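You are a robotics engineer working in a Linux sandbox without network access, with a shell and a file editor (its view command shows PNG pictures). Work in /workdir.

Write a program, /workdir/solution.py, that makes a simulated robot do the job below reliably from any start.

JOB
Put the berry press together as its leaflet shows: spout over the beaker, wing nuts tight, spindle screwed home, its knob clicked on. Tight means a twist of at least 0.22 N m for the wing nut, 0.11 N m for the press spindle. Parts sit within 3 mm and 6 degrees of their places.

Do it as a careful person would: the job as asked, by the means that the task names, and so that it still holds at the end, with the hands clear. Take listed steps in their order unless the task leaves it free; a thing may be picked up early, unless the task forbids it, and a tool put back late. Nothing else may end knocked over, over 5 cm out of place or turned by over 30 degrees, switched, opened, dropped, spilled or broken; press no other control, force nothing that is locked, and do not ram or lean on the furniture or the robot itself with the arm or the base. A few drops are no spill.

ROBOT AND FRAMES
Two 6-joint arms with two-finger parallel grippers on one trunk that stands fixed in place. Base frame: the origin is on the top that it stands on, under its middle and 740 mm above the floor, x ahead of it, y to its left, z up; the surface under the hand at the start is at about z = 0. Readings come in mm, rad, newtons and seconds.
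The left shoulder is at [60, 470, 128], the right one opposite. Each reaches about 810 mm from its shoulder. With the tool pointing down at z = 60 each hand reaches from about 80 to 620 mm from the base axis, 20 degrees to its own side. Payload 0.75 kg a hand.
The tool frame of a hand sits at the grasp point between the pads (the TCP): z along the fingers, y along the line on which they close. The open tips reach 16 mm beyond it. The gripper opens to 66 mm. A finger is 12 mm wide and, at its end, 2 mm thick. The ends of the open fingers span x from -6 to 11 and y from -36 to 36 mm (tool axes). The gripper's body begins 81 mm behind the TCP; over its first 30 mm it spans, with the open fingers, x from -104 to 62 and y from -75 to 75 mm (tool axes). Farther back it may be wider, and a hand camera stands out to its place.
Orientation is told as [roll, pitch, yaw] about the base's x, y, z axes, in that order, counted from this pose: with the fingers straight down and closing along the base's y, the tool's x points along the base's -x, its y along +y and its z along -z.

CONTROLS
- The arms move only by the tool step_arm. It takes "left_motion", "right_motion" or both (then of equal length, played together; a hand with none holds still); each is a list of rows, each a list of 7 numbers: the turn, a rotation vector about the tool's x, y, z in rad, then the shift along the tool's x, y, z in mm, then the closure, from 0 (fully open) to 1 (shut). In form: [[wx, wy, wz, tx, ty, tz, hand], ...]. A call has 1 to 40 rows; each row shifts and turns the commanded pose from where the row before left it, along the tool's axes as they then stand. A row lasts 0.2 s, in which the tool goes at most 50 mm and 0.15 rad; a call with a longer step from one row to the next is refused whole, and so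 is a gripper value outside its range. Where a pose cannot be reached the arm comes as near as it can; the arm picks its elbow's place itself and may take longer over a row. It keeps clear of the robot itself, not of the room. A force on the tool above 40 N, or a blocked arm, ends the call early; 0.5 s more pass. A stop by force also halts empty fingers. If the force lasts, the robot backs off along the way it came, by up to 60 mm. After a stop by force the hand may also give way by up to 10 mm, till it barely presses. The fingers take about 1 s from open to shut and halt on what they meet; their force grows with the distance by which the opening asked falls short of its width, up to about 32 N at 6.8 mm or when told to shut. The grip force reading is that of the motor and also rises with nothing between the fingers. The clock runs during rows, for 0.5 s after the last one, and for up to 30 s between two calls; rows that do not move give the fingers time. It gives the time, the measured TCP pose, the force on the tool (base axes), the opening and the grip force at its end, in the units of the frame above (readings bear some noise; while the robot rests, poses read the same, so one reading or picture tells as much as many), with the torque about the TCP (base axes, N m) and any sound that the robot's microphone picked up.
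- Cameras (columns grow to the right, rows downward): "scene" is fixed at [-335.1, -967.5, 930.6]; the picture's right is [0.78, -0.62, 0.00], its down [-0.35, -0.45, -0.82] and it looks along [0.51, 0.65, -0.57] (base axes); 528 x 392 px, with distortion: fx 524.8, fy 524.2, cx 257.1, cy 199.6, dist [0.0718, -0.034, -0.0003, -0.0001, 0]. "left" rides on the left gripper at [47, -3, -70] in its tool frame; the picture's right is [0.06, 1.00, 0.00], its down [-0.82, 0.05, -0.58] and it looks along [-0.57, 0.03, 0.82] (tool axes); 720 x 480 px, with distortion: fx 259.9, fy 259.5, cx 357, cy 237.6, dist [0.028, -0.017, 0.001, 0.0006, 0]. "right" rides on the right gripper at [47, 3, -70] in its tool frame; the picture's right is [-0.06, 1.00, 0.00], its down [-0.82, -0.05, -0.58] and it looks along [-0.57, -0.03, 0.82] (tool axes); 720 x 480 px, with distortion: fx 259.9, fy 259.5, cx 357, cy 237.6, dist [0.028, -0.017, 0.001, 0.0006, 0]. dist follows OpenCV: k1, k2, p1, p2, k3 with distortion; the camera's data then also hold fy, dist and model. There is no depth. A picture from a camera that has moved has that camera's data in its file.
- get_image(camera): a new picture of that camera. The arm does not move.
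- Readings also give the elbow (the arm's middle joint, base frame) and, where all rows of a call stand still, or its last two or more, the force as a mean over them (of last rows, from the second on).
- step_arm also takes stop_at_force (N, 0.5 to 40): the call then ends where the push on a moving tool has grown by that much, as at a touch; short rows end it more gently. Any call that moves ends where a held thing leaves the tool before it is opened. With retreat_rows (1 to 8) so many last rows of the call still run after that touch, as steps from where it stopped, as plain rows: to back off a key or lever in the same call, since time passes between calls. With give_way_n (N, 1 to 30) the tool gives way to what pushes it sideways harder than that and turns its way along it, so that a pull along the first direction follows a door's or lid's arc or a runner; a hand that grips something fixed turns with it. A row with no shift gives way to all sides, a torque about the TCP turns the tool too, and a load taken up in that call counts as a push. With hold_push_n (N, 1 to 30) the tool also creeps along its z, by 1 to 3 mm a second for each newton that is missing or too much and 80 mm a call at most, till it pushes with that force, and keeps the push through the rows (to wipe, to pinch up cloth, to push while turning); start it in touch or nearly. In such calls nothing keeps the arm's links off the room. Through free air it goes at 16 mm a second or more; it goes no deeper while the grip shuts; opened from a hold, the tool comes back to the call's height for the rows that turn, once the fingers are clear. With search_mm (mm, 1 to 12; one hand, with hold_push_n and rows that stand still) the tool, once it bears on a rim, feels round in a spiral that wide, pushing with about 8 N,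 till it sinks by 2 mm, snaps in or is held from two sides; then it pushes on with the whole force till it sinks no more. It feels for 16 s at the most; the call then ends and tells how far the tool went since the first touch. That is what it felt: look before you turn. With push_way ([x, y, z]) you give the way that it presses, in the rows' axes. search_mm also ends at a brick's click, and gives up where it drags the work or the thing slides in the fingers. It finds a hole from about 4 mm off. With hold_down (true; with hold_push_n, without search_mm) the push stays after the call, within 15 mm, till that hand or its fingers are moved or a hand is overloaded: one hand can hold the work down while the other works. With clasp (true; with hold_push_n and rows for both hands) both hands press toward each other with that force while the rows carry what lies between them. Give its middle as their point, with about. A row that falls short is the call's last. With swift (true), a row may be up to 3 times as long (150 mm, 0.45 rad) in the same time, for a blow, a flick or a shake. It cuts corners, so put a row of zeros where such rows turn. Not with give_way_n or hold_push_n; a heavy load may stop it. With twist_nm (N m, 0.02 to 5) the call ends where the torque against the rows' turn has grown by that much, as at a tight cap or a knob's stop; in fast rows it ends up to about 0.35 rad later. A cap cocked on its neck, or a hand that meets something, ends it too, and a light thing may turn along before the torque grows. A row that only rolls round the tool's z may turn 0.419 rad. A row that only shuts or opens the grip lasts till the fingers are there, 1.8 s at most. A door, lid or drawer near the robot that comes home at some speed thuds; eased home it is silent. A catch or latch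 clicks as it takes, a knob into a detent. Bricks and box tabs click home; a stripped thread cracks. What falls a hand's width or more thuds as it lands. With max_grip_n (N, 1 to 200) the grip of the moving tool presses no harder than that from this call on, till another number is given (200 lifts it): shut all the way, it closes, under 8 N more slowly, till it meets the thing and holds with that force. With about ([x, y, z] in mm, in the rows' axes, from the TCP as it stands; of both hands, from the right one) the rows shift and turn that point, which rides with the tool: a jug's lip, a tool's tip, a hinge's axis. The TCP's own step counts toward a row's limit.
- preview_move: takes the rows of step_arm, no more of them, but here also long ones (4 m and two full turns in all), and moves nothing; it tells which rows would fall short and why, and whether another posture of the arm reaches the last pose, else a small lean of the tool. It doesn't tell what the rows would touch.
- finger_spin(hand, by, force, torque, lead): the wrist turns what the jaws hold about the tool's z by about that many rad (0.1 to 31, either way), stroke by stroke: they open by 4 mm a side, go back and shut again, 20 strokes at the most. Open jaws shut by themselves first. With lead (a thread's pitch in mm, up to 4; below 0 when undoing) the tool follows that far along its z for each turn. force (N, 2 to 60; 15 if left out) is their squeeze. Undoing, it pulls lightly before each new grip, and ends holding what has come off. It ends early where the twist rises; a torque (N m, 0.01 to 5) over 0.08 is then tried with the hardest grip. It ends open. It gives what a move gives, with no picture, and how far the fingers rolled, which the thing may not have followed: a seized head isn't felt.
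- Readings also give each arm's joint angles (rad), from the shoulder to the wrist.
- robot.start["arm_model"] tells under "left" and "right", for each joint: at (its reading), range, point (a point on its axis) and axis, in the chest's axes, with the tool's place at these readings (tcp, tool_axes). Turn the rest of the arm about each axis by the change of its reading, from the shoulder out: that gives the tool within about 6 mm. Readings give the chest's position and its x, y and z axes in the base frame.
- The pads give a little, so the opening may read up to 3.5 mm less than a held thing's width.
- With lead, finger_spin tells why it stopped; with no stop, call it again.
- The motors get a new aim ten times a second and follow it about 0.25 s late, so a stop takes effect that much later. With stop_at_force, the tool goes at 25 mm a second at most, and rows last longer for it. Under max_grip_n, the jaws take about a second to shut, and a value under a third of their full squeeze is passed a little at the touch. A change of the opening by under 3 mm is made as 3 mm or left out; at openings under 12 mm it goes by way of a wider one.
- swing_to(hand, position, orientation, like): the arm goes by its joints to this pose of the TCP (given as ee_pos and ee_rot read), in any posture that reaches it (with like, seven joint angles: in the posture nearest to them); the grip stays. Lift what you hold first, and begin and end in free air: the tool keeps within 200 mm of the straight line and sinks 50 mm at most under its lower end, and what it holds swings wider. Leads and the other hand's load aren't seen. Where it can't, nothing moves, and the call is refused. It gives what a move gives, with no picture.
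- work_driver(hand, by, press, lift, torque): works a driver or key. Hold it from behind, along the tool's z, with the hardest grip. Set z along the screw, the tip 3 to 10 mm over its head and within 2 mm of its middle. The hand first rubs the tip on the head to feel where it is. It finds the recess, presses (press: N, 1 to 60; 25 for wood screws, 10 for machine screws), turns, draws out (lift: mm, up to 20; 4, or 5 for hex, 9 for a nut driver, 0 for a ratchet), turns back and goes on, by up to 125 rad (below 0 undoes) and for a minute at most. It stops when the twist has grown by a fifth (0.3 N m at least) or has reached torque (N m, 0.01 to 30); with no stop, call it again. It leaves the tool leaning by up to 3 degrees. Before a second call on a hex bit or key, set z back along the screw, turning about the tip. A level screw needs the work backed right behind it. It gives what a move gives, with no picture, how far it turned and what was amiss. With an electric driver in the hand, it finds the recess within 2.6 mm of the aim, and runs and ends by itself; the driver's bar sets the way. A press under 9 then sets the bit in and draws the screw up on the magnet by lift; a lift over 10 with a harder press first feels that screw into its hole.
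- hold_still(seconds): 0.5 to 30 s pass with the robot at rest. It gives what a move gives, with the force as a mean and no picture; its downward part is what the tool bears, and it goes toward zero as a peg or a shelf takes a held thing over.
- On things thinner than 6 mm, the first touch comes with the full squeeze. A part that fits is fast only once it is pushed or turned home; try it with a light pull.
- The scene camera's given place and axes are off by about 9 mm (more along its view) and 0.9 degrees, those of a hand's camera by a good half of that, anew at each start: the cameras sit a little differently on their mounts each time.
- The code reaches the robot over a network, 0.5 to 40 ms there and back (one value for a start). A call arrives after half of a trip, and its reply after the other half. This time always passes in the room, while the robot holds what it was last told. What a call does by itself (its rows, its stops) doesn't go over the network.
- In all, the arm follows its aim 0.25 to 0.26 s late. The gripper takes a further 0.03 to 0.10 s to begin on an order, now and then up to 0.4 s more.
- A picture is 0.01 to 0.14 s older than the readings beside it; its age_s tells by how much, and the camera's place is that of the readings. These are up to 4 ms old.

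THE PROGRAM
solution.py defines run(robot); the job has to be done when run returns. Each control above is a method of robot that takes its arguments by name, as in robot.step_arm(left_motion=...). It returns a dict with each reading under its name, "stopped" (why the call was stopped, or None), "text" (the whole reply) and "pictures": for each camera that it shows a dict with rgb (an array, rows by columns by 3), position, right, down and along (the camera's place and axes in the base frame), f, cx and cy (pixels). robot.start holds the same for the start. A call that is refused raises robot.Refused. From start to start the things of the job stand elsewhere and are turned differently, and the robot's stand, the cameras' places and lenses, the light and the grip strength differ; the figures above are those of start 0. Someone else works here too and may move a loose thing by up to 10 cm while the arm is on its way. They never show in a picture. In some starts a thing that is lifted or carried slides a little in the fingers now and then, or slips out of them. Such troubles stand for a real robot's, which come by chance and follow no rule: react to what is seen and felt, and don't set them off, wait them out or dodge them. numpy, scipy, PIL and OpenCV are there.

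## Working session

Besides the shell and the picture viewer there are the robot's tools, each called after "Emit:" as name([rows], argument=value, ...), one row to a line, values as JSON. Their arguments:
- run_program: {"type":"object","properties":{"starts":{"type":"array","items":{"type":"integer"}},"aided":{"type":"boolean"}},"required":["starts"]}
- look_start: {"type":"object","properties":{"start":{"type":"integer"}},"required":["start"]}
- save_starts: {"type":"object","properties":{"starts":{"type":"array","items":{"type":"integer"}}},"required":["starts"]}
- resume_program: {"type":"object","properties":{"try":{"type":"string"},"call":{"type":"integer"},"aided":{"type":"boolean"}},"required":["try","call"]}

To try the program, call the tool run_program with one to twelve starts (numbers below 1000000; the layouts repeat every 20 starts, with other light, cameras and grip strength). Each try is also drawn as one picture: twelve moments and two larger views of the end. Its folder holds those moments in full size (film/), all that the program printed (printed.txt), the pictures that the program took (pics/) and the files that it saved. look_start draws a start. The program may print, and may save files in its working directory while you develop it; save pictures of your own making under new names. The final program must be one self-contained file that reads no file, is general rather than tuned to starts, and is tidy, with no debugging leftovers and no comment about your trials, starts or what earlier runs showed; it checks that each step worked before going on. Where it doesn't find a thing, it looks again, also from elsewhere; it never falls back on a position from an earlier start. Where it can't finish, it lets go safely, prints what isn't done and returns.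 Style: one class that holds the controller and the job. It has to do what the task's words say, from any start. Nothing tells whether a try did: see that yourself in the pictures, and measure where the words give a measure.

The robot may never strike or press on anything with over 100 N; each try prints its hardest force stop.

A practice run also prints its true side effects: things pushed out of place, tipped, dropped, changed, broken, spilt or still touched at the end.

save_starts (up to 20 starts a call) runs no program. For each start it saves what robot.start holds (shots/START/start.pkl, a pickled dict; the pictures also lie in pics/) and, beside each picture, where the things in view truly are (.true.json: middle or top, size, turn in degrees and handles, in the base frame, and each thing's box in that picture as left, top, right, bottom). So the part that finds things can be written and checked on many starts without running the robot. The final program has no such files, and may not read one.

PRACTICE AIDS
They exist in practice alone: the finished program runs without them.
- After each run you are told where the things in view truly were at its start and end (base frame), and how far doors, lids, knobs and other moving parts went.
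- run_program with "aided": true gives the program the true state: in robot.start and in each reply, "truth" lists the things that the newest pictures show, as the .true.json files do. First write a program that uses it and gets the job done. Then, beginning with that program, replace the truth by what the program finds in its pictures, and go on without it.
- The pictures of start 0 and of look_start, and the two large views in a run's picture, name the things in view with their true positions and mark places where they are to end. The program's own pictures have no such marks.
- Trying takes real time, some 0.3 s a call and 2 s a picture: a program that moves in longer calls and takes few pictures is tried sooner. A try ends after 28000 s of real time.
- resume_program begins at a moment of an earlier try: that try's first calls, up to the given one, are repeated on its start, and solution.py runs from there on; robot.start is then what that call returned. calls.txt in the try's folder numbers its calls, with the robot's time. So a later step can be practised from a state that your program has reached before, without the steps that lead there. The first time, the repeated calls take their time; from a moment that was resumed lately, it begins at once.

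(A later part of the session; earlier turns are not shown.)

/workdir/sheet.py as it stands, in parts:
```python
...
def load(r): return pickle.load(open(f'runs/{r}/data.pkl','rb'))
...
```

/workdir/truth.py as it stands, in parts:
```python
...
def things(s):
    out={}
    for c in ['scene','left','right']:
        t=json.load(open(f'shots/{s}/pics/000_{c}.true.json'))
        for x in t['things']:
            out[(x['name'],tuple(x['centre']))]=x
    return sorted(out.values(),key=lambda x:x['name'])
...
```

```bash
cd /workdir; cat shapes_fit.py; cat fitgeo.py; cat t6.py; cat truth.py; cat mont.py; cat kin0.py
```

```text
# parametric shapes for measuring
PAR=dict(
board=dict(a=350,b=150,h=9,e=6),
stand=dict(y0=-133,y1=67,w=105,hb=10,rc=18,px=86,rp=8,hs=162,rs=4,ht=199,ry=-97,ri=23.5,ro=28.5,rh=18,pr=67,p0=52,p1=57,l0=60,l1=66,lw=4,lh=11,lm=4,lt=3,a1=54,a2=108,a3=160,c0=30,c1=20,c2=20),
beaker=dict(rb=22,rt=24.7,ri=22,h=41,f=3,rf=20),
pan=dict(r=58,ri=55,h=21,f=4,so=13,si=10,sl=88,rp=3.7,hp=21),
disc=dict(r=38,h=4,rh=11,H=24,ri=4.3,g1=17,g2=20,g3=24,g4=27,g5=31,g6=34),
basket=dict(ro=45,ri=40,h=70,w=5.2,rr=46,z1=8,z2=18,z3=52,z4=62),
plate=dict(r=37.5,h=8,rs=11,hs=60,rc=9,H=62),
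bar=dict(a=103,b=15,h=18,rc=10,px=86,rh=5,rb=13,H=22,ri=6.3),
nut=dict(r=8,ri=4.2,h=11,t=1.5,x1=7.5,z1=4,x2=12,z2=5.5,x3=20,z3=14,x4=18.5,z4=22,x5=13,z5=21,x6=7,z6=12),
spindle=dict(rp=4.8,zp=19,rt=6,z0=56,z1=74,rc=14.7,rs=4.8,H=90),
knob=dict(r0=26,r1=28,z1=3,z2=17,r3=24,H=23),
block=dict(a=27.5,h=30,r=6),
)
from lib import *
def solids(n,P):
    p=Record(**P)
    if n=='board':
        c=[(p.a-p.e,p.b-p.e),(p.e-p.a,p.b-p.e),(p.e-p.a,p.e-p.b),(p.a-p.e,p.e-p.b)]
        return [prism([(p.a,p.b),(-p.a,p.b),(-p.a,-p.b),(p.a,-p.b)],0,p.h,step=8)]+[stroke([*a,p.h],[*b,p.h],step=8) for a,b in zip(c,c[1:]+c[:1])],None,3
    if n=='stand':
        L=[prism(rounded(-p.w,p.w,p.y0,p.y1,p.rc),0,p.hb,step=4),lathe([(p.ri,p.hb),(p.ro,p.hb),(p.ro,p.rh),(p.ri,p.rh)],pose([0,p.ry,0])),
           lathe([(0,p.hb),(p.c0,p.hb),(p.c1,p.c2),(p.c1,p.p0),(p.pr,p.p0),(p.pr,p.p1),(0,p.p1)],step=4)]
        L+=[lathe([(0,p.hb),(p.rp,p.hb),(p.rp,p.hs),(p.rs,p.hs),(p.rs,p.ht-2),(p.rs-2,p.ht),(0,p.ht)],pose([s*p.px,0,0]),4) for s in(-1,1)]
        L+=[prism([(p.l0,p.p1),(p.l1,p.p1),(p.l1,p.p1+p.lh),(p.l1-p.lt,p.p1+p.lh),(p.l0,p.p1+p.lm)],-p.lw,p.lw,pose(rot=turn((90+a)*DEG*Z)@turn(X*np.pi/2))) for a in(0,p.a1,-p.a1,p.a2,-p.a2,p.a3,-p.a3)]
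        return L,None,2
    if n=='beaker': return [lathe([(0,0),(p.rb,0),(p.rt,p.h),(p.ri,p.h),(p.rf,p.f),(0,p.f)])],None,1
    if n=='pan':
        return [lathe([(0,0),(p.r,0),(p.r,p.h),(p.ri,p.h),(p.ri,p.f),(0,p.f)]),lathe([(0,p.f),(p.rp,p.f),(p.rp,p.hp-2),(p.rp-2,p.hp),(0,p.hp)]),
                prism([(-p.so,0),(p.so,0),(p.so,p.h),(p.si,p.h),(p.si,p.f),(-p.si,p.f),(-p.si,p.h),(-p.so,p.h)],54,p.sl,pose(rot=turn(X*np.pi/2)))],box(-p.si+.1,p.si-.1,-70,-40,p.f+.1,30),1
    if n=='disc': return [lathe([(p.ri,0),(p.r,0),(p.r,p.h),(p.rh,p.h),(p.rh,p.H),(p.ri,p.H)])]+[ring(r,p.h) for r in(p.g1,p.g2,p.g3,p.g4,p.g5,p.g6)],None,1
    if n=='basket': return [lathe([(p.ri,0),(p.ro,0),(p.ro,p.z1),(p.rr,p.z1),(p.rr,p.z2),(p.ro,p.z2),(p.ro,p.z3),(p.rr,p.z3),(p.rr,p.z4),(p.ro,p.z4),(p.ro,p.h),(p.ri,p.h)])],None,1
    if n=='plate': return [lathe([(0,0),(p.r,0),(p.r,p.h),(p.rs,p.h),(p.rs,p.hs),(p.rc,p.hs),(p.rc,p.H),(0,p.H)])],None,1
    if n=='bar': return [prism(rounded(-p.a,p.a,-p.b,p.b,p.rc),0,p.h),lathe([(0,p.h),(p.rb,p.h),(p.rb,p.H),(0,p.H)]),ring(p.ri,p.H)]+[ring(p.rh,p.h,pose([s*p.px,0,0])) for s in(-1,1)],None,1
    if n=='nut': return [lathe([(p.ri,0),(p.r,0),(p.r,p.h),(p.ri,p.h)],step=1.5)]+[prism([(p.x1,p.z1),(p.x2,p.z2),(p.x3,p.z3),(p.x4,p.z4),(p.x5,p.z5),(p.x6,p.z6)],-p.t,p.t,pose(rot=turn(a*Z)@turn(X*np.pi/2)),1.5) for a in(0,np.pi)],None,.5
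    if n=='spindle': return [lathe([(0,0),(p.rp-1,0),(p.rp,1),(p.rp,p.zp),(p.rt,p.zp+2.5),(p.rt,p.z0),(p.rc,p.z0),(p.rc,p.z1),(p.rs,p.z1),(p.rs,p.H-1.5),(p.rs-1.5,p.H),(0,p.H)],step=2)],None,.7
    if n=='knob': return [lathe([(0,0),(p.r0,0),(p.r1,p.z1),(p.r1,p.z2),(p.r3,p.H),(0,p.H)])],None,1
    if n=='block': return [prism([(p.a,p.a),(-p.a,p.a),(-p.a,-p.a),(p.a,-p.a)],0,p.h),ring(p.r,p.h)],None,1
import t6,pickle,sys
from shapes_fit import *
from mont import mont
np.set_printoptions(precision=2,suppress=True,linewidth=170)
V=[Record(rgb=p['rgb'],contrast=contrast_image(p['rgb']),K=np.array([[p['f'],0,p['cx']],[0,p['fy'],p['cy']],[0,0,1]]),dist=p['dist'],camera=C,c0=C,mask=p['mask'],tag=p['tag'],p=p) for p,C in zip(t6.P,t6.Cs)]
for p in t6.P: del p['F']
def up(x,y,yaw=-90,z=9): return pose([x+1.5,y,z],turn(yaw*DEG*Z))
PO=dict(board=up(347,-73,z=0),stand=up(375,-73),beaker=up(240,273),pan=up(422,122),disc=up(256,135),basket=up(422,-258),plate=up(479,-420),bar=up(325,-308),knob=up(232,-306),block=up(441,239))
R=turn(126*DEG*Z)@turn(X*np.pi/2);PO['nut']=pose(np.array([206.5,-89,17])-11*R[:,2],R)
R=turn(7*DEG*Z)@turn(-X*80*DEG);PO['spindle']=pose(np.array([350.5,249,21])-45*R[:,2],R)
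import os
if os.path.exists('geo.pkl') and 'fresh' not in sys.argv:
    P2,PO,cams=pickle.load(open('geo.pkl','rb'))
    for n in PAR:
        if n not in sys.argv: PAR[n].update({k:v for k,v in P2[n].items() if k in PAR[n]})
    for v,c in zip(V,cams): v.camera=c
P0={n:dict(p) for n,p in PAR.items()}
def build(n):
    L,cut,cell=solids(n,PAR[n]);b=shape(*L,cut=cut,cell=cell);allS=np.vstack([s.samples for s in L])
    key={tuple(r):i for i,r in enumerate(allS)};ix=np.array([key[tuple(r)] for r in b.samples]);D=[]
    for k in PAR[n]:
        for e in(1e-5,-1e-5):
            S=np.vstack([s.samples for s in solids(n,{**PAR[n],k:PAR[n][k]+e})[0]])
            if len(S)==len(allS): D.append((S[ix,:3]-allS[ix,:3])/e);break
        else: D.append(np.zeros((len(ix),3)))
    b.D=np.array(D);return b
def out(v,n,B):
    e=outline(v,B[n],PO[n],[(B[m],PO[m]) for m in B if m!=n and m!='board']);ok=~v.mask[e.pixels[:,1].astype(int),e.pixels[:,0].astype(int)]
    return Record(**{k:a[ok] for k,a in vars(e).items()})
def overlay(v,B,names,c,half,size=400):
    u,d,_=project(v,np.array([c]));s=size/(2*half*260/d[0]);M=np.array([[s,0,size/2-s*u[0,0]],[0,s,size/2-s*u[0,1]]])
    im=cv2.warpAffine(v.rgb[...,::-1],M,(size,size),flags=cv2.INTER_CUBIC)
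    for n in names:
        for x in out(v,n,B).pixels@M[:,:2].T+M[:,2]: cv2.circle(im,(int(x[0]*16),int(x[1]*16)),14,(0,255,0),-1,cv2.LINE_AA,4)
    return im
if __name__=='__main__':
  for sig in eval(sys.argv[1]):
    B={n:build(n) for n in PAR};off={};N=6*len(V)
    for n in PAR: off[n]=N;N+=6+len(PAR[n])
    H=np.zeros((N,N));g=np.zeros(N);ag={n:[] for n in PAR};TW=[]
    for i,v in enumerate(V):
        A=v.p['A'];_,ax,pt=A.chain(v.p['q']);Jc=twists(ax,pt);TW.append(Jc)
        w=turn_vector(v.camera@inv(v.c0));dq=np.linalg.solve(Jc,np.r_[w,(v.camera@inv(v.c0))[:3,3]])
        H[6*i:6*i+6,6*i:6*i+6]+=np.eye(6)/.0015**2;g[6*i:6*i+6]-=dq/.0015**2
        for n in PAR:
            d=np.linalg.norm(v.camera[:3,3]-apply(PO[n],B[n].middle))
            if d>330+B[n].radius: continue
            e=out(v,n,B)
            if len(e.pixels)<10: continue
            find_edges(v,e,int(2*sig+2));T=PO[n]
            pts=apply(T,e.local);depth=project(v,pts)[1];likely=e.strength**2*np.exp(-.5*(e.offsets/sig)**2);tot=likely.sum(1);err=(likely*e.offsets).sum(1)/(tot+1e-9)
            w=e.weight*tot/(tot+.12)*np.minimum(1,(170/depth)**2);p=apply(inv(v.camera),pts)
            sl=(np.c_[e.normals,-(e.normals*p[:,:2]).sum(1)/depth]*(260/depth)[:,None])@v.camera[:3,:3].T;J=np.c_[np.cross(pts,sl),sl]
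            Jf=np.c_[-J@Jc,J@free_twists(np.eye(3),T[:3,3]),np.einsum('kni,ni->nk',B[n].D[:,e.index],sl@T[:3,:3])]
            ix=np.r_[6*i:6*i+6,off[n]:off[n]+6+len(PAR[n])];H[np.ix_(ix,ix)]+=Jf.T@(w[:,None]*Jf);g[ix]+=Jf.T@(w*err)
            ag[n].append((e.strength*np.exp(-.5*(e.offsets/.9)**2)).max(1).mean())
    for n in PAR:
        o=off[n];free=n in('nut','spindle');s=np.r_[[.1,.1,.1,5,5,5] if free else [1e-5,1e-5,.01 if n in('board','stand','pan','bar','block') else 1e-5,5,5,1e-3],[.4]*len(PAR[n])]
        if n=='board': s[6:9]=1e-3
        if n=='nut': s[6+list(PAR[n]).index('z4')]=1e-3
        if n=='spindle': s[6+list(PAR[n]).index('H')]=1e-3
        H[o:o+len(s),o:o+len(s)]+=np.diag(1/s**2)
    st=np.linalg.solve(H,g)*1.3
    for i,v in enumerate(V): t=TW[i]@st[6*i:6*i+6];v.camera=pose(t[3:],turn(t[:3]))@v.camera
    for n in PAR:
        o=off[n];PO[n]=shifted(turned(PO[n],st[o:o+3],PO[n][:3,3]),st[o+3:o+6])
        for k,x in zip(PAR[n],st[o+6:]): PAR[n][k]=float(PAR[n][k]+x)
    print(sig,{n:round(float(np.mean(a)),2) for n,a in ag.items()},flush=True)
  pickle.dump((PAR,PO,[v.camera for v in V]),open('geo.pkl','wb'))
  for n in PAR: print(n,PO[n][:3,3],' '.join(f'{k}={x:.1f}' for k,x in PAR[n].items()))
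  B={n:build(n) for n in PAR}
  L=[overlay(V[i],B,[n],apply(PO[n],c),h) for n,i,c,h in[('stand',91,[0,0,50],90),('stand',94,[0,0,50],90),('stand',101,[86,0,180],30),('pan',131,[0,-10,10],80),('disc',135,[0,0,10],45),('beaker',141,[0,0,20],38),('knob',120,[0,0,10],35),('plate',111,[0,0,25],50),('basket',106,[0,0,35],65),('bar',116,[0,0,15],60),('nut',128,[0,0,11],25),('spindle',147,[0,0,45],50)]]
  mont(L,'v/a.png',4,rot=False)
from meas import *
P=setup('004_start0')['pics']+[p for p in setup('006_start0')['pics'] if p['tag'] not in('hand','own')];Cs,X,_=pickle.load(open('cams46.pkl','rb'))
def idx(t): return [i for i in range(90,len(P)) if P[i]['tag']==t]
def side(i,c,xr,yr,res,g=10):
    p,C=P[i],Cs[i];c=np.array(c,float);d=c+[0,0,np.mean(yr)]-C[:3,3];d/=np.linalg.norm(d);ex=np.cross(d,[0,0,1.]);ex/=np.linalg.norm(ex)
    im=gridit(plane(p,C,c,ex,[0,0,1.],xr,yr,res),xr,yr,res,g);cv2.putText(im,'%d el%d az%d'%(i,np.degrees(np.arcsin(-d[2])),np.degrees(np.arctan2(d[1],d[0]))),(30,12),0,.45,(255,255,255));return im
def top(i,c,xr,yr,res,g=10): return gridit(plane(P[i],Cs[i],c,[0,-1,0],[1,0,0],xr,yr,res),xr,yr,res,g)
import json,glob,pickle,numpy as np
def things(s):
    out={}
    for c in ['scene','left','right']:
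        t=json.load(open(f'shots/{s}/pics/000_{c}.true.json'))
        for x in t['things']:
            out[(x['name'],tuple(x['centre']))]=x
    return sorted(out.values(),key=lambda x:x['name'])
if __name__=='__main__':
  for s in range(20):
    d=pickle.load(open(f'shots/{s}/start.pkl','rb'))
    print('---',s,d['left_ee_pos'],d['right_ee_pos'],d['pictures']['scene']['position'])
    for x in things(s):
        print('  ',x['name'][-14:],x['centre'],x['size'] if s<3 or x['name'] in('press stand',) else '',x['yaw'],x['tilt'], {k:v for k,v in x.items() if k not in('name','centre','size','yaw','tilt','box','foot_top_z')} or '')
import cv2,sys,numpy as np
def mont(files,out,cols=2,rot=True,scale=1.0):
    L=[]
    for f in files:
        i=cv2.imread(f) if isinstance(f,str) else f
        if rot and i.shape[1]==720: i=i[::-1,::-1].copy()
        if scale!=1: i=cv2.resize(i,None,fx=scale,fy=scale,interpolation=cv2.INTER_AREA if scale<1 else cv2.INTER_CUBIC)
        if isinstance(f,str): cv2.putText(i,f.split('/')[-1][:-4],(3,14),0,.5,(0,255,255),1)
        L.append(i)
    h=max(i.shape[0] for i in L); w=max(i.shape[1] for i in L)
    L=[cv2.copyMakeBorder(i,0,h-i.shape[0],0,w-i.shape[1],0) for i in L]
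    while len(L)%cols: L.append(np.zeros_like(L[0]))
    cv2.imwrite(out,np.vstack([np.hstack(L[r:r+cols]) for r in range(0,len(L),cols)]))
if __name__=='__main__':
    mont(sys.argv[4:],sys.argv[1],int(sys.argv[2]),True,float(sys.argv[3]))
import numpy as np, pickle, time, os
from scipy.spatial.transform import Rotation as Rot
R0=np.diag([-1.,1,-1])
def rpy2R(r): return Rot.from_euler('xyz',r).as_matrix()@R0
def rv(w): return Rot.from_rotvec(w).as_matrix()
def lg(R): return Rot.from_matrix(R).as_rotvec()
def TT(R,p):
    T=np.eye(4); T[:3,:3]=R; T[:3,3]=p; return T
def Rx(a): c,s=np.cos(a),np.sin(a); return np.array([[1,0,0],[0,c,-s],[0,s,c]])
def Ry(a): c,s=np.cos(a),np.sin(a); return np.array([[c,0,s],[0,1,0],[-s,0,c]])
def Rz(a): c,s=np.cos(a),np.sin(a); return np.array([[c,-s,0],[s,c,0],[0,0,1]])
RT=np.array([[0,0,1.],[0,1,0],[-1,0,0]])
class Arm:
    # own angles: all right-handed about z,y,y,x,y,x ; zero = upper arm up, forearm and tool ahead
    def __init__(s,side):
        s.sg=np.array([-1,1,1,-1,1,-1.]) if side=='left' else np.ones(6)
        s.S=np.array([60,470 if side=='left' else -470,128.])
    def q(s,reading):
        q=np.array(reading,float)[[0,1,3,4,5,6]]*s.sg; q[2]-=np.pi/2; return q
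    def chain(s,q):
        R1=Rz(q[0]);R2=R1@Ry(q[1]);E=s.S+R2@[59.55,0,300];R3=R2@Ry(q[2]);W=E+R3[:,0]*300
        R4=R3@Rx(q[3]);R5=R4@Ry(q[4]);R6=R5@Rx(q[5])
        ax=np.array([[0,0,1],R1[:,1],R1[:,1],R3[:,0],R4[:,1],R5[:,0]]);pt=np.array([s.S,s.S,E,W,W,W])
        return TT(R6@RT,W+R6[:,0]*199.9),ax,pt
    def fk(s,q): return s.chain(q)[0]
    def jac(s,q):
        T,ax,pt=s.chain(q); return np.vstack([np.cross(ax,T[:3,3]-pt).T,ax.T])
    def ik(s,T,ref=None):
        W=T[:3,3]-199.9*T[:3,2]-s.S
        a=np.hypot(59.55,300);d=np.linalg.norm(W)
        if d>a+300-.5: return None
        q1=np.arctan2(W[1],W[0]);el=np.arctan2(np.hypot(W[0],W[1]),W[2])
        q2=el-np.arccos((a*a+d*d-9e4)/(2*a*d))-np.arctan2(59.55,300)
        q3=np.pi/2-np.arccos((a*a+9e4-d*d)/(600*a))+np.arctan2(59.55,300)
        M=(Rz(q1)@Ry(q2+q3)).T@T[:3,:3]@RT.T
        q5=np.arccos(np.clip(M[0,0],-1,1));q4=np.arctan2(M[1,0],-M[2,0]);q6=np.arctan2(M[0,1],M[0,2])
        return np.array([q1,q2,q3,q4,q5,q6])
    def ok(s,q): return q is not None and -1.8<q[1]<1.2 and -1.5<q[2]<1.5 and abs(q[3])<3 and .15<q[4]<2.17 and abs(q[5])<3
def pose(r,h): return TT(rpy2R(r[h+'_ee_rot']),r[h+'_ee_pos'])
class B:
    def __init__(s,robot):
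        s.r=robot; s.last=robot.start; s.arm={h:Arm(h) for h in('left','right')}
        s.cmd={h:pose(s.last,h) for h in s.arm}
        s.grip={'left':0.,'right':0.}; s.log=[]; s.pics=[]
    def send(s,h,Ts,hold=2,**k):
        rows=[];T0=s.cmd[h]
        for T in Ts:
            D=np.linalg.inv(T0)@T; rows.append([*lg(D[:3,:3]),*D[:3,3],s.grip[h]]); T0=T
        rows+= [[0,0,0,0,0,0,s.grip[h]]]*hold
        rows=[[float(x) for x in r] for r in rows]
        for i in range(0,len(rows),40): s.last=s.r.step_arm(**{h+'_motion':rows[i:i+40]},**k)
        s.cmd[h]=T0
        s.log.append(dict(h=h,cmd=T0,r={k:v for k,v in s.last.items() if k not in('pictures','truth')}))
        return s.last
    def goq(s,h,q1,**k):
        A=s.arm[h];q0=A.ik(s.cmd[h]);n=1
        while 1:
            Ts=[A.fk(q0+(q1-q0)*i/n) for i in range(n+1)]
            if all(np.linalg.norm(a[:3,3]-b[:3,3])<35 and np.linalg.norm(lg(a[:3,:3].T@b[:3,:3]))<.14 for a,b in zip(Ts,Ts[1:])): break
            n+=1
        return s.send(h,Ts[1:],**k)
    def go(s,h,T,**k): return s.goq(h,s.arm[h].ik(T),**k)
    def line(s,h,T,step=20,**k):
        T0=s.cmd[h];w=lg(T0[:3,:3].T@T[:3,:3]);d=T[:3,3]-T0[:3,3]
        n=int(max(1,np.ceil(np.linalg.norm(d)/step),np.ceil(np.linalg.norm(w)/.12)))
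        return s.send(h,[TT(T0[:3,:3]@rv(w*i/n),T0[:3,3]+d*i/n) for i in range(1,n+1)],**k)
    def pic(s,c,tag=''):
        r=s.r.get_image(camera=c); p=dict(r['pictures'][c]); p.update(cam=c,tag=tag,truth=r.get('truth'),r={k:v for k,v in s.last.items() if k not in('pictures','truth')},cmd=dict(s.cmd))
        s.pics.append(p); return p
    def save(s): pickle.dump(dict(log=s.log,pics=s.pics,start=s.r.start),open('data.pkl','wb'))
```

```bash
cd /workdir; cat sfm.py; cat t5.py; cat solution.py | tail -60; python3 -c "
import pickle;g=pickle.load(open('geo.pkl','rb'));print(type(g),len(g));print(g[0] if isinstance(g,(tuple,list)) else g.keys())"
```

```text
from ed0 import *
def rays(p,u):
    K=np.array([[p['f'],0,p['cx']],[0,p['fy'],p['cy']],[0,0,1]]);x=cv2.undistortPoints(u.reshape(-1,1,2).astype(float),K,p['dist']).reshape(-1,2)
    v=np.c_[x,np.ones(len(x))];return v/np.linalg.norm(v,axis=1,keepdims=True)
def matches(P):
    sift=cv2.SIFT_create(2500,contrastThreshold=.015,enable_precise_upscale=True)
    for p in P:
        k,d=sift.detectAndCompute(cv2.cvtColor(p['rgb'],cv2.COLOR_RGB2GRAY),(~cv2.dilate(p['mask'].astype(np.uint8),np.ones((9,9))).astype(bool)).astype(np.uint8))
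        p['v']=rays(p,np.array([a.pt for a in k]));d=np.sqrt(d/d.sum(1,keepdims=True));p['d']=d
    I=[];V=[]
    for i,a in enumerate(P):
        for j,b in enumerate(P[:i]):
            if a["C"][:3,2]@b["C"][:3,2]<.6 or np.linalg.norm(a["C"][:3,3]-b["C"][:3,3])>350: continue
            S=a['d']@b['d'].T;k=S.argmax(1);s1=S.max(1);mut=S.argmax(0)[k]==np.arange(len(k));S[np.arange(len(k)),k]=0;s2=S.max(1)
            ok=mut&((1-s1)<.55*(1-s2))
            va,vb=a['v'][ok],b['v'][k[ok]]
            if len(va)<12: continue
            E,m=cv2.findEssentialMat(va[:,:2]/va[:,2:],vb[:,:2]/vb[:,2:],np.eye(3),cv2.RANSAC,.999,1.2/260)
            if m is None or m.sum()<12: continue
            m=np.nonzero(m.ravel())[0][:60]
            I+=[(i,j)]*len(m);V.append(np.c_[va[m],vb[m]])
    return np.array(I),np.vstack(V)
def epi(Cs,I,V):
    Cs=np.array(Cs);a=np.einsum('nij,nj->ni',Cs[I[:,0],:3,:3],V[:,:3]);b=np.einsum('nij,nj->ni',Cs[I[:,1],:3,:3],V[:,3:]);t=Cs[I[:,0],:3,3]-Cs[I[:,1],:3,3]
    ta,tb=np.cross(t,a),np.cross(t,b);return 260*(ta*b).sum(1)/np.sqrt((ta**2).sum(1)+(tb**2).sum(1))
if __name__=='__main__':
    D=setup('004_start0');P=D['pics'];I,V=matches(P);print(len(I))
    sig=np.tile(np.r_[[.05]*6,[.01]*3,[6]*3,[.01]*3,[.03]*3],2)
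    def cams(x): return [model(p,x[:18] if p['cam']=='right' else x[18:]) for p in P]
    x=np.zeros(36)
    for fs in(10,3,1):
        s=least_squares(lambda x:np.r_[x/sig*fs,epi(cams(x),I,V)],x,loss='cauchy',f_scale=fs,x_scale=sig,max_nfev=15);x=s.x
        print(np.median(abs(s.fun)))
    for y in(x[:18],x[18:]): print(np.degrees(y[:6]),np.degrees(y[6:9]),y[9:12],np.degrees(y[12:]))
    pickle.dump((I,V,x,cams(x)),open('sfm.pkl','wb'))
from sfm import *
import scipy.sparse as sp
P=setup('004_start0')['pics']+[p for p in setup('006_start0')['pics'] if p['tag'] not in('hand','own')]
for p in P: del p['F']
I,V=matches(P);print(len(P),len(I));n=len(P)
x=pickle.load(open('sfm.pkl','rb'))[2];d=np.zeros((n,6))
sig=np.tile(np.r_[[.05]*6,[.01]*3,[6]*3,[.003]*3,[.01]*3],2);side=np.array([p['cam']=='left' for p in P])
def cam(i,dq,dx=0):
    p=P[i];y=(x[:18] if p['cam']=='right' else x[18:])+dx;y[:6]+=dq;return model(p,y)
for it in range(6):
    Cs=[cam(i,d[i]) for i in range(n)];r=epi(Cs,I,V);w=1/(1+(r/(.5 if it>1 else 1.5))**2)/.5**2
    rows=[];cols=[];vals=[]
    for j in range(18):
        C2=Cs+[cam(i,d[i],1e-5*np.eye(18)[j]) for i in range(n)]
        for k in(0,1):
            I2=I.copy();I2[:,k]+=n;g=(epi(C2,I2,V)-r)/1e-5
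            rows.append(np.arange(len(I)));cols.append(6*n+18*side[I[:,k]]+j);vals.append(g)
            if j<6: rows.append(np.arange(len(I)));cols.append(I[:,k]*6+j);vals.append(g)
    J=sp.csr_matrix((np.concatenate(vals),(np.concatenate(rows),np.concatenate(cols))),shape=(len(I),6*n+36))
    pr=1/np.r_[np.full(6*n,.002),sig]**2
    H=(J.T@sp.diags(w)@J).toarray()+np.diag(pr);st=np.linalg.solve(H,J.T@(w*r)+pr*np.r_[d.ravel(),x]);d-=st[:6*n].reshape(n,6);x=x-st[6*n:];print(np.median(abs(r)))
for y in(x[:18],x[18:]): print(np.degrees(y[:6]),np.degrees(y[6:9]),y[9:12],np.degrees(y[12:]))
print(np.degrees(d.std(0)),np.bincount(I.ravel())[90:])
Cs=[cam(i,d[i]) for i in range(n)];pickle.dump((Cs,x,d),open('cams46.pkl','wb'))
        return s.last
    def goq(s,h,q1,**k):
        A=s.arm[h];q0=A.ik(s.cmd[h]);n=1
        while 1:
            Ts=[A.fk(q0+(q1-q0)*i/n) for i in range(n+1)]
            if all(np.linalg.norm(a[:3,3]-b[:3,3])<35 and np.linalg.norm(lg(a[:3,:3].T@b[:3,:3]))<.14 for a,b in zip(Ts,Ts[1:])): break
            n+=1
        return s.send(h,Ts[1:],**k)
    def go(s,h,T,**k): return s.goq(h,s.arm[h].ik(T),**k)
    def line(s,h,T,step=20,**k):
        T0=s.cmd[h];w=lg(T0[:3,:3].T@T[:3,:3]);d=T[:3,3]-T0[:3,3]
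        n=int(max(1,np.ceil(np.linalg.norm(d)/step),np.ceil(np.linalg.norm(w)/.12)))
        return s.send(h,[TT(T0[:3,:3]@rv(w*i/n),T0[:3,3]+d*i/n) for i in range(1,n+1)],**k)
    def pic(s,c,tag=''):
        r=s.r.get_image(camera=c); p=dict(r['pictures'][c]); p.update(cam=c,tag=tag,truth=r.get('truth'),r={k:v for k,v in s.last.items() if k not in('pictures','truth')},cmd=dict(s.cmd))
        s.pics.append(p); return p
    def save(s): pickle.dump(dict(log=s.log,pics=s.pics,start=s.r.start),open('data.pkl','wb'))
G=np.array([[x,y,z] for x,y,z in [(0,36,16),(0,-36,16),(0,0,16),(0,75,-70),(0,-75,-70),(0,55,-30),(0,-55,-30),(62,25,-70),(62,-25,-70),(-104,25,-81),(-104,-25,-81),(-60,0,-81),(0,0,-90),(40,60,-85),(40,-60,-85),(-40,60,-85),(-40,-60,-85),(0,0,-150),(0,0,-200),(0,45,-10),(0,-45,-10),(0,65,-50),(0,-65,-50)]],float)
CYL=[(240,273,25,50),(422,122,58,30),(350,122,20,30),(256,135,38,33),(422,-258,46,79),(479,-420,38,15),(479,-420,12,71),(232,-306,28,32),(441,239,39,39),(349,249,45,40),(380,-73,68,75),(380,12,8,208),(380,-158,8,208),(325,-308,30,31),(325,-250,30,31),(325,-370,30,31),(0,0,100,600)]
def free(T):
    P=G@T[:3,:3].T+T[:3,3]
    if (P[:,2]<32).any(): return False
    for x,y,r,z in CYL:
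        if ((np.hypot(P[:,0]-x,P[:,1]-y)<r+(30 if r==8 else 15))&(P[:,2]<z+15)).any(): return False
    for y in(12,-158):
        Q=(np.array([[380,y,z] for z in range(60,215,10)])-T[:3,3])@T[:3,:3]
        if ((abs(Q[:,1])<85)&(Q[:,0]>-115)&(Q[:,0]<72)&(Q[:,2]<-40)).any() or ((abs(Q[:,1])<75)&(abs(Q[:,0])<35)&(Q[:,2]<30)).any(): return False
    return not ((P[:,1]>0)&(P[:,0]>495+P[:,2]*.5)&(P[:,2]<300)).any()
OFF={'right':np.radians([-0.96,-0.27,-0.27,2.56,0.71,1.44])+np.radians([0,.5,.4,0,0,0]),'left':np.radians([-0.1,-0.17,0.04,0.24,-0.36,-0.71])+np.radians([0,.5,.4,0,0,0])}
def run(robot):
    b=B(robot); rng=np.random.default_rng(1)
    home={'right':TT(R0,[280,-400,280]),'left':TT(R0,[280,440,280])}
    for h,T in home.items():
        b.last=robot.swing_to(hand=h,position=list(T[:3,3]),orientation=[0,0,0]);b.cmd[h]=T
    cam=TT(np.array([[0,1,0],[-.817,0,-.575],[-.575,0,.817]]).T,[47,0,-70])
    def view(h,c,dist,el,tag,via=True):
        A=b.arm[h];q0=A.ik(b.cmd[h]);qh=A.ik(home[h])
        for k in range(60000):
            R=Rz(rng.uniform(-3,3))@rv([*rng.uniform(-.9,.9,2),0])@R0
            d=np.array([rng.uniform(-.15,.15),rng.uniform(-.55,-.1),1]);d=cam[:3,:3]@d/np.linalg.norm(d)
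            if not el[0]<np.degrees(np.arcsin(-(R@d)[2]))<el[1]: continue
            T=TT(R,c-R@(cam[:3,3]+d*rng.uniform(*dist)*(1+k/100000)));q=A.ik(T)
            if not A.ok(q) or not free(T): continue
            if all(free(A.fk(q0+(q-q0)*t)) for t in np.linspace(.03,1,40)): break
            if all(free(A.fk(qh+(q-qh)*t)) for t in np.linspace(.03,1,40)) and all(free(A.fk(q0+(qh-q0)*t)) for t in np.linspace(.03,1,40)): b.goq(h,qh);break
        else: print('no',tag); return
        r=b.goq(h,q-OFF[h],hold=3)
        if r['stopped']: print(r['stopped'])
        b.pic(h,tag)
    for h,parts in (('right',dict(table=(380,-73,60),ring=(278,-73,25),stud=(380,-158,190),basket=(422,-258,50),plate=(479,-420,40),bar=(325,-308,25),knob=(232,-306,20),nut=(205,-89,17))),('left',dict(pan=(410,122,20),disc=(256,135,20),beaker=(240,273,30),spindle=(349,249,21)))):
        for n,c in parts.items():
            for el in((5,30),(15,35),(30,50),(45,65),(75,90)):
                view(h,np.array(c),(150,190) if n in('table','pan','bar','basket') else (95,130),el,n)
        b.line(h,TT(b.cmd[h][:3,:3],b.cmd[h][:3,3]+[0,0,60])); b.go(h,home[h])
    # the right hand seen by the left
    for yaw,g in((0,0),(np.pi/2,0),(np.pi/2,1),(np.pi/4,1),(-np.pi/2,.5)):
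        b.grip['right']=g;b.go('right',TT(Rz(yaw)@R0,[200,-40,260]),hold=6)
        if not yaw: b.go('left',TT(Rz(-np.pi/2)@Ry(-1.25)@R0,[200,170,385]),hold=3)
        b.last=robot.hold_still(seconds=.5);b.pic('left','hand');b.pic('right','own')
    b.save()
<class 'tuple'> 3
{'board': {'a': 350.009026225148, 'b': 149.99364358497962, 'h': 8.98146383934473, 'e': 5.383931589031519}, 'stand': {'y0': -129.85220416551743, 'y1': 69.44282697157546, 'w': 104.04758781504316, 'hb': 11.229956250713562, 'rc': 19.670385183374812, 'px': 85.01081402366633, 'rp': 7.488604688465511, 'hs': 165.28126532345397, 'rs': 3.9156130287592292, 'ht': 200.15393151546954, 'ry': -96.2180435370923, 'ri': 23.439741067995616, 'ro': 27.955222969142845, 'rh': 18.446168113760084, 'pr': 66.95043195562377, 'p0': 57.526537699820686, 'p1': 62.60551041944483, 'l0': 59.656563315981806, 'l1': 66.7552863806063, 'lw': 4.6711191177481535, 'lh': 11.89292751747068, 'lm': 6.38695229499018, 'lt': 3.63561844773859, 'a1': 59.92490760447673, 'a2': 120.01008246573501, 'a3': 158.9452738444826, 'c0': 32.74343241293848, 'c1': 21.84866617243011, 'c2': 19.244458613742573}, 'beaker': {'rb': 21.97009268499829, 'rt': 25.006472158741737, 'ri': 21.960044118736544, 'h': 41.73037329236613, 'f': 4.014073544602781, 'rf': 19.12077071784186}, 'pan': {'r': 57.93366181403569, 'ri': 54.88727182359107, 'h': 21.244839786356938, 'f': 4.062273282853599, 'so': 12.115193192389343, 'si': 9.879778548457368, 'sl': 88.13949929735644, 'rp': 3.8845907793848347, 'hp': 20.450359736032507}, 'disc': {'r': 37.42029542391197, 'h': 7.496642507409353, 'rh': 10.939829007871161, 'H': 24.21606376866529, 'ri': 4.39219538553458, 'g1': 15.917434939955093, 'g2': 18.97342148205154, 'g3': 22.910220382971016, 'g4': 25.982042381030045, 'g5': 29.905548799753156, 'g6': 32.97689396159632},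 'basket': {'ro': 45.31110968486205, 'ri': 39.96575217268611, 'h': 70.47927285022301, 'w': 5.2, 'rr': 45.55195044783733, 'z1': 7.410905793555046, 'z2': 18.204657207094453, 'z3': 51.805695312758495, 'z4': 62.44436274143151}, 'plate': {'r': 37.20107600539755, 'h': 10.754774355784841, 'rs': 11.8303701301322, 'hs': 60.47816460284677, 'rc': 8.959271613332831, 'H': 62.299527965411194}, 'bar': {'a': 102.9848099426177, 'b': 14.771078016579873, 'h': 18.00028782078473, 'rc': 10.447168795978858, 'px': 85.26374882379534, 'rh': 4.957140171266855, 'rb': 12.715364558673302, 'H': 22.321861723922126, 'ri': 6.5498789239222015}, 'nut': {'r': 7.969888685788885, 'ri': 4.330994691247426, 'h': 10.863517813698278, 't': 1.49426418367723, 'x1': 6.968979611156073, 'z1': 2.3498915581336397, 'x2': 12.885304928244432, 'z2': 4.098586502420661, 'x3': 19.739723172271177, 'z3': 13.11307844272485, 'x4': 17.657483732454153, 'z4': 21.998650651453325, 'x5': 12.037195474836828, 'z5': 20.66302056095292, 'x6': 7.086444182279016, 'z6': 12.164724335149229}, 'spindle': {'rp': 4.722735944206936, 'zp': 18.790230341001898, 'rt': 5.598127797147676, 'z0': 58.30639317348502, 'z1': 75.2817961177975, 'rc': 14.549006877791776, 'rs': 4.870096054270187, 'H': 90.00154509699125}, 'knob': {'r0': 25.001444222069324, 'r1': 27.799587436222946, 'z1': 5.280982487420716, 'z2': 15.526743119218768, 'r3': 25.711709110792274, 'H': 20.874258972748915}, 'block': {'a': 27.3881120255798, 'h': 30.29091827933404, 'r': 6.604720515836623}}
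```

View /workdir/start0/pics/000_scene.png

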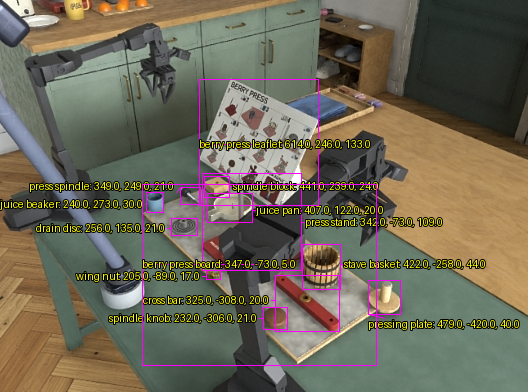

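```bash
cd /workdir; cat > lay.py <<'E'
from truth import *
ab={'berry press board':'bd','berry press leaflet':'lf','press stand':'ST','juice beaker':'bk','juice pan':'pan','drain disc':'di','stave basket':'ba','pressing plate':'pl','cross bar':'bar','wing nut':'N','press spindle':'sp','spindle knob':'kn','spindle block':'bl'}
for s in range(20):
    L=[]
    for x in things(s):
        n=ab.get(x['name'],x['name']);c=x['centre']
        L.append(f"{n}({c[0]:.0f},{c[1]:.0f}"+(f",{c[2]:.0f}" if n in('N','sp') else '')+")"+(f"y{x['yaw']:.0f}" if n in('ST','pan','bar','N','sp') else '')+(f"t{x['tilt']:.0f}" if x['tilt'] and n!='lf' else ''))
    print(s,' '.join(L))
E
python3 lay.py; ls v | head -50; ls runs/*
```

```text
0 bd(347,-73) lf(614,246) bar(325,-308)y-90 di(256,135) bk(240,273) pan(407,122)y-90 sp(349,249,21)y-83t80 ST(342,-73)y-90 pl(479,-420) bl(441,239) kn(232,-306) ba(422,-258) N(505,-19,11)y-161t72 N(205,-89,17)y126t90
1 bd(332,-14) lf(610,280) bar(319,-250)y-88 di(209,161) bk(259,326) pan(385,183)y-88 sp(415,301,58)y-88 ST(327,-14)y-88 pl(454,-325) bl(415,301) kn(238,-346) ba(414,-196) N(200,-145,17)y97t90 N(204,-239,17)y118t90
2 lf(607,225) bar(322,-381)y-88t5 di(194,101) bk(172,334)t16 pan(381,171)y-88 sp(327,328,19)y107t71 ST(235,-65)y2t1 pl(454,-312) bl(412,289) kn(198,-357) ba(409,-208) N(272,-242,17)y84t90 N(274,-321,17)y84t90
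3 bd(280,26) lf(559,336) bar(257,-209)y-90 di(148,197) bk(208,386)t22 pan(341,221)y-90 sp(302,333,21)y157t80 ST(275,26)y-90 pl(440,-309)t13 bl(376,338) kn(159,-266) ba(354,-159) N(139,-69,17)y104t90 N(184,-210,17)y8t90
4 lf(615,274) bar(318,-255)y-90 di(181,327)t12 bk(298,338)t24 pan(400,175)y-90 sp(377,280,21)y61t80 ST(335,-20)y-90 pl(409,-379)t15 bl(435,292) kn(185,-366)t17 ba(473,-213) N(183,-257,9)y60t90 N(259,-315,17)y4t90
5 bd(340,80) lf(610,380) bar(318,-155)y-90 di(214,337) bk(229,444)t17 pan(393,283)y-84 sp(353,379,21)y131t80 ST(335,80)y-90 pl(412,-251) bl(435,392) kn(178,-260)t14 ba(448,-106) N(179,174,11)y125 N(230,-186,17)y-167t90
6 bd(327,61) lf(595,412) bar(344,-236)y-82 di(244,222) bk(235,398) pan(384,256)y-89 sp(185,221,19)y117t98 ST(322,60)y-89 pl(434,-235) bl(417,374) kn(205,-259) ba(440,-119) N(193,-169,17)y-105t90 N(252,-194,17)y-159t90
7 bd(288,22) lf(562,357) bar(261,-213)y-91 di(149,193) bk(300,353) pan(353,215)y-91 sp(390,332,58)y-91 ST(283,22)y-91 pl(414,-285) bl(390,332) kn(182,-276) ba(359,-165) N(145,-68,17)y-171t90 N(411,14,17)y-92t90
8 bd(331,35) lf(608,368) bar(337,-324)y98t5 di(235,226) bk(294,396)t20 pan(388,231)y-89 sp(379,368,20)y84t75 ST(326,35)y-89 pl(302,-138) bl(421,349) kn(196,-275) ba(410,-148) N(393,-277,17)y-94t90 N(210,-180,17)y-54t90
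9 bd(316,-1) lf(615,267) bar(276,-234)y-94 di(187,201) bk(280,328) pan(391,189)y-94 sp(188,301,19)y172t71 ST(308,-6)y84 pl(453,-342)t12 bl(435,303) kn(363,-351) ba(393,-218) N(219,-242,17)y0t90 N(470,-117,9)y96t132
10 bd(342,-88) lf(619,269) bar(308,-414)y-86 di(256,101) bk(248,246) pan(400,107)y-90 sp(202,174,21)y-155t80 ST(337,-88)y-90 pl(413,-398) bl(435,224) kn(191,-388)t19 ba(419,-273) N(197,-151,17)y98t90 N(202,-313,17)y93t90
11 bd(333,141) lf(610,430) bar(306,-94)y-91 di(214,314) bk(265,419) pan(398,334)y-91 sp(372,466,21)y117t78 ST(328,141)y-91 pl(432,-205) bl(435,451) kn(197,-200) ba(404,-46) N(168,174,11)y89 N(468,39,17)y80t90
12 bd(333,80) lf(618,370) bar(318,-156)y-88 di(243,267) bk(235,364) pan(387,276)y-88 sp(324,420,21)y140t80 ST(328,79)y-88 pl(493,101)t14 bl(419,394) kn(180,-182)t15 ba(413,-103) N(252,-103,17)y-145t90 N(205,1,17)y84t90
13 bd(329,34) bar(303,-290)y113 di(185,215) bk(260,378) pan(389,229)y-90 sp(395,489,13)y141t80 ST(262,37)y87 pl(423,-255) bl(424,345) kn(197,-291) ba(465,-144) N(468,42,17)y-86t90 N(340,-113,17)y-117t90
14 lf(620,222) bar(291,-346)y-91 di(215,80) bk(182,183)t19 pan(403,109)y-91 sp(389,257,19)y87t71 ST(335,-85)y-91 pl(466,-420) bl(440,225) kn(222,-425) ba(399,-276) N(359,-384,17)y25t90 N(200,-331,17)y147t90
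15 bd(340,80) lf(615,373) bar(298,-165)y-89 di(248,249) bk(198,410) pan(400,275)y-90 sp(357,393,21)y43t80 ST(335,80)y-90 pl(506,-264)t11 bl(435,392) kn(181,-128)t15 ba(415,-105) N(180,120,11)y-144t117 N(206,-225,17)y177t90
16 bd(339,77) lf(611,367) bar(309,-212)y-73 di(501,35)t11 bk(176,168)t22 pan(341,273)y105 sp(476,159,21)y81t78 ST(334,77)y-88 pl(494,-236) bl(424,392) kn(182,-94)t14 ba(436,-103) N(225,-159,17)y15t90 N(200,-235,17)y-83t90
17 bd(333,27) lf(605,312) bar(308,-208)y-91 di(208,195) bk(179,309)t25 pan(396,221)y-91 sp(472,321,24)y83t89 ST(328,27)y-91 pl(434,-333)t15 bl(432,338) kn(199,-317) ba(406,-159) N(184,-215,17)y-171t90 N(255,-241,17)y-112t90
18 bd(280,-35) lf(560,280) bar(270,-345)y-88 di(136,148) bk(173,299) pan(332,163)y-88 sp(298,277,21)y-104t80 ST(275,-35)y-88 pl(427,-335) bl(362,281) kn(246,-192) ba(363,-216) N(324,-300,17)y65t90 N(152,-149,17)y-76t90
19 bd(281,-23) lf(564,269) bar(149,-252)y145 di(137,163) bk(205,303) pan(336,173)y-89 sp(430,13,15)y-168t90 ST(276,-24)y-89 pl(404,-324) bl(368,291) kn(194,-380)t19 ba(361,-206) N(143,-110,17)y111t90 N(315,-295,17)y63t90
a.png
b.png
med_left.png
scenes0.png
scenes1.png
runs/002_start1:
pics

runs/003_start0:
calls.txt
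film
film.png
pics
printed.txt
solution.py

runs/004_start0:
calls.txt
data.pkl
film
film.png
pics
printed.txt
solution.py

runs/005_start0:
calls.txt
film
film.png
log.txt
pics
printed.txt
solution.py

runs/005_start10:
calls.txt
film
film.png
log.txt
pics
printed.txt
solution.py

runs/006_start0:
calls.txt
data.pkl
film
film.png
pics
printed.txt
solution.py
```

```bash
cd /workdir; cut -c1-420 runs/003_start0/printed.txt | head -60; grep -n -i "preview\|short" runs/00[456]*/printed.txt runs/005*/log.txt | cut -c1-500 | head -20
```

```text
/workdir/runs/003_start0 ['Refused', 'start']
left go [440. 300. 260.] err [-3.6 -2.2  3.8] [ 0.19 -0.29 -0.04] F [1.2, -0.6, 2.8] None [] t 2.2 1.22
time_s: 2.2
left_ee_pos: [436.4, 297.8, 263.8]
left_ee_rot: [0.004, -0.605, -0.003]
left_ft_force: [1.2, -0.6, 2.8]
left_mean force: [0.83, -0.45, 2.71]
left_wrist_torque: [0.0, 0.15, -0.01]
left_width: 65.9
left_gripper_force: 0.1
left_joint angles: [0.581, -0.148, 0.0, 1.738, -0.37, 1.059, 0.679]
left_elbow: [72.1, 461.9, 434.0]
right_ee_pos: [355.9, -400.7, 272.7]
right_ee_rot: [-0.005, 0.012, 0.0]
right_ft_force: [-1.0, -1.5, -2.0]
right_mean force: [-1.37, -0.35, -1.54]
right_wrist_torque: [0.05, -0.15, -0.01]
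right_width: 65.9
right_gripper_force: 0.1
right_joint angles: [0.232, -0.166, 0.0, 1.606, -0.002, 1.714, 0.23]
right_elbow: [68.9, -468.1, 433.8]
left joints allow a turn about the tool's z of: [3.665, -2.269]
chest position: [-0.2, -0.2, 128.0]
chest axes: [[1.0, 0.0, 0.0], [0.0, 1.0, 0.0], [0.0, 0.0, 1.0]]
pic left 0.91 ['stopped', 'text', 'taken', 'truth', 'pictures']
taken
left go [480. 360. 250.] err [ 0.6 -2.  -1.9] [0.43 0.57 0.25] F [5.7, -3.0, 2.4] None [] t 3.8 0.86
pic left 0.81 ['stopped', 'text', 'taken', 'truth', 'pictures']
left go [480. 246. 250.] err [-2.6 -0.5 -2.9] [0.68 0.17 0.22] F [-4.2, 4.1, -1.9] None [] t 5.6 1.15
pic left 0.71 ['stopped', 'text', 'taken', 'truth', 'pictures']
left go [480. 130. 250.] err [-3.8 -0.4 -3.7] [ 0.93  0.05 -0.04] F [-3.7, 5.3, -2.3] None [] t 7.4 0.96
pic left 0.56 ['stopped', 'text', 'taken', 'truth', 'pictures']
left go [470. 130. 180.] err [ 2.2 -2.4  3.4] [ 0.43 -0.58 -0.12] F [0.2, -1.1, 1.9] None [] t 9.0 0.85
pic left 0.54 ['stopped', 'text', 'taken', 'truth', 'pictures']
left go [470. 246. 180.] err [ 2.6 -2.2 -6.9] [1.   0.34 0.17] F [5.3, -4.5, 0.5] None [] t 10.8 0.97
pic left 0.7 ['stopped', 'text', 'taken', 'truth', 'pictures']
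left go [470. 360. 180.] err [ 1.5 -1.7 -7. ] [0.48 0.46 0.2 ] F [5.5, -3.2, 0.5] None [] t 12.6 0.99
pic left 0.56 ['stopped', 'text', 'taken', 'truth', 'pictures']
left go [380. 250. 200.] err [-3.   2.8 -0.2] [ 0.69 -0.23 -0.11] F [-3.8, 2.7, -3.0] None [] t 15.0 1.34
pic left 0.58 ['stopped', 'text', 'taken', 'truth', 'pictures']
left go [380. 250. 100.] err [ 0.8 -0.4  5.5] [ 0.29 -0.69 -0.17] F [-0.5, -1.2, 1.5] None [] t 16.8 1.02
pic left 0.66 ['stopped', 'text', 'taken', 'truth', 'pictures']
left go [400. 122. 100.] err [-0.6  2.2 -0.6] [ 0.8  -0.17 -0.11] F [-5.3, 6.1, -0.6] None [] t 18.8 1.02
pic left 0.56 ['stopped', 'text', 'taken', 'truth', 'pictures']
left go [280. 135. 100.] err [ 3.8 -0.2 -9.5] [ 1.43  0.23 -0.  ] F [4.7, -6.7, 0.2] None [] t 20.8 1.05
pic left 0.56 ['stopped', 'text', 'taken', 'truth', 'pictures']
left go [260. 273. 100.] err [ 4.5 -0.5 -2.6] [0.8  0.   0.11] F [4.2, -4.8, -0.4] None [] t 22.8 1.04
pic left 0.67 ['stopped', 'text', 'taken', 'truth', 'pictures']
right go [ 440. -400.  140.] err [2.2 4.2 3. ] [-0.11 -0.11  0.11] F [-1.3, -0.3, 1.8] None [] t 25.0 1.16
pic right 0.57 ['stopped', 'text', 'taken', 'truth', 'pictures']
right go [ 420. -258.  140.] err [-1.3  0.   1.7] [-0.23 -0.    0.23] F [-5.7, -3.3, -2.8] None [] t 27.0 1.09
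pic right 0.55 ['stopped', 'text', 'taken', 'truth', 'pictures']
right go [ 330. -308.  100.] err [ 1.3  1.6 -3.2] [-0.52  0.4   0.  ] F [4.6, 2.9, -1.4] None [] t 28.8 1.02
pic right 0.69 ['stopped', 'text', 'taken', 'truth', 'pictures']
right go [ 240. -308.   80.] err [ 2.3 -1.5 -1.7] [-0.4   0.11  0.  ] F [3.1, 3.3, 0.4] None [] t 30.6 1.04
pic right 0.55 ['stopped', 'text', 'taken', 'truth', 'pictures']
right go [ 205. -308.   60.] err [ 2.  -1.7  0.5] [-0.29 -0.11 -0.06] F [2.9, 2.9, 0.0] None [] t 31.9 0.74
pic right 0.56 ['stopped', 'text', 'taken', 'truth', 'pictures']
right go [ 205. -308.  280.] err [-3.  -1.5  0.2] [-0.17 -0.17 -0.  ] F [-0.8, -2.8, -3.0] None [] t 34.5 1.39
right go [205. -89. 280.] err [-0.3 -0.3 -2.1] [-0.52 -0.29  0.11] F [-3.2, -6.4, -3.5] None [] t 37.1 1.53
```

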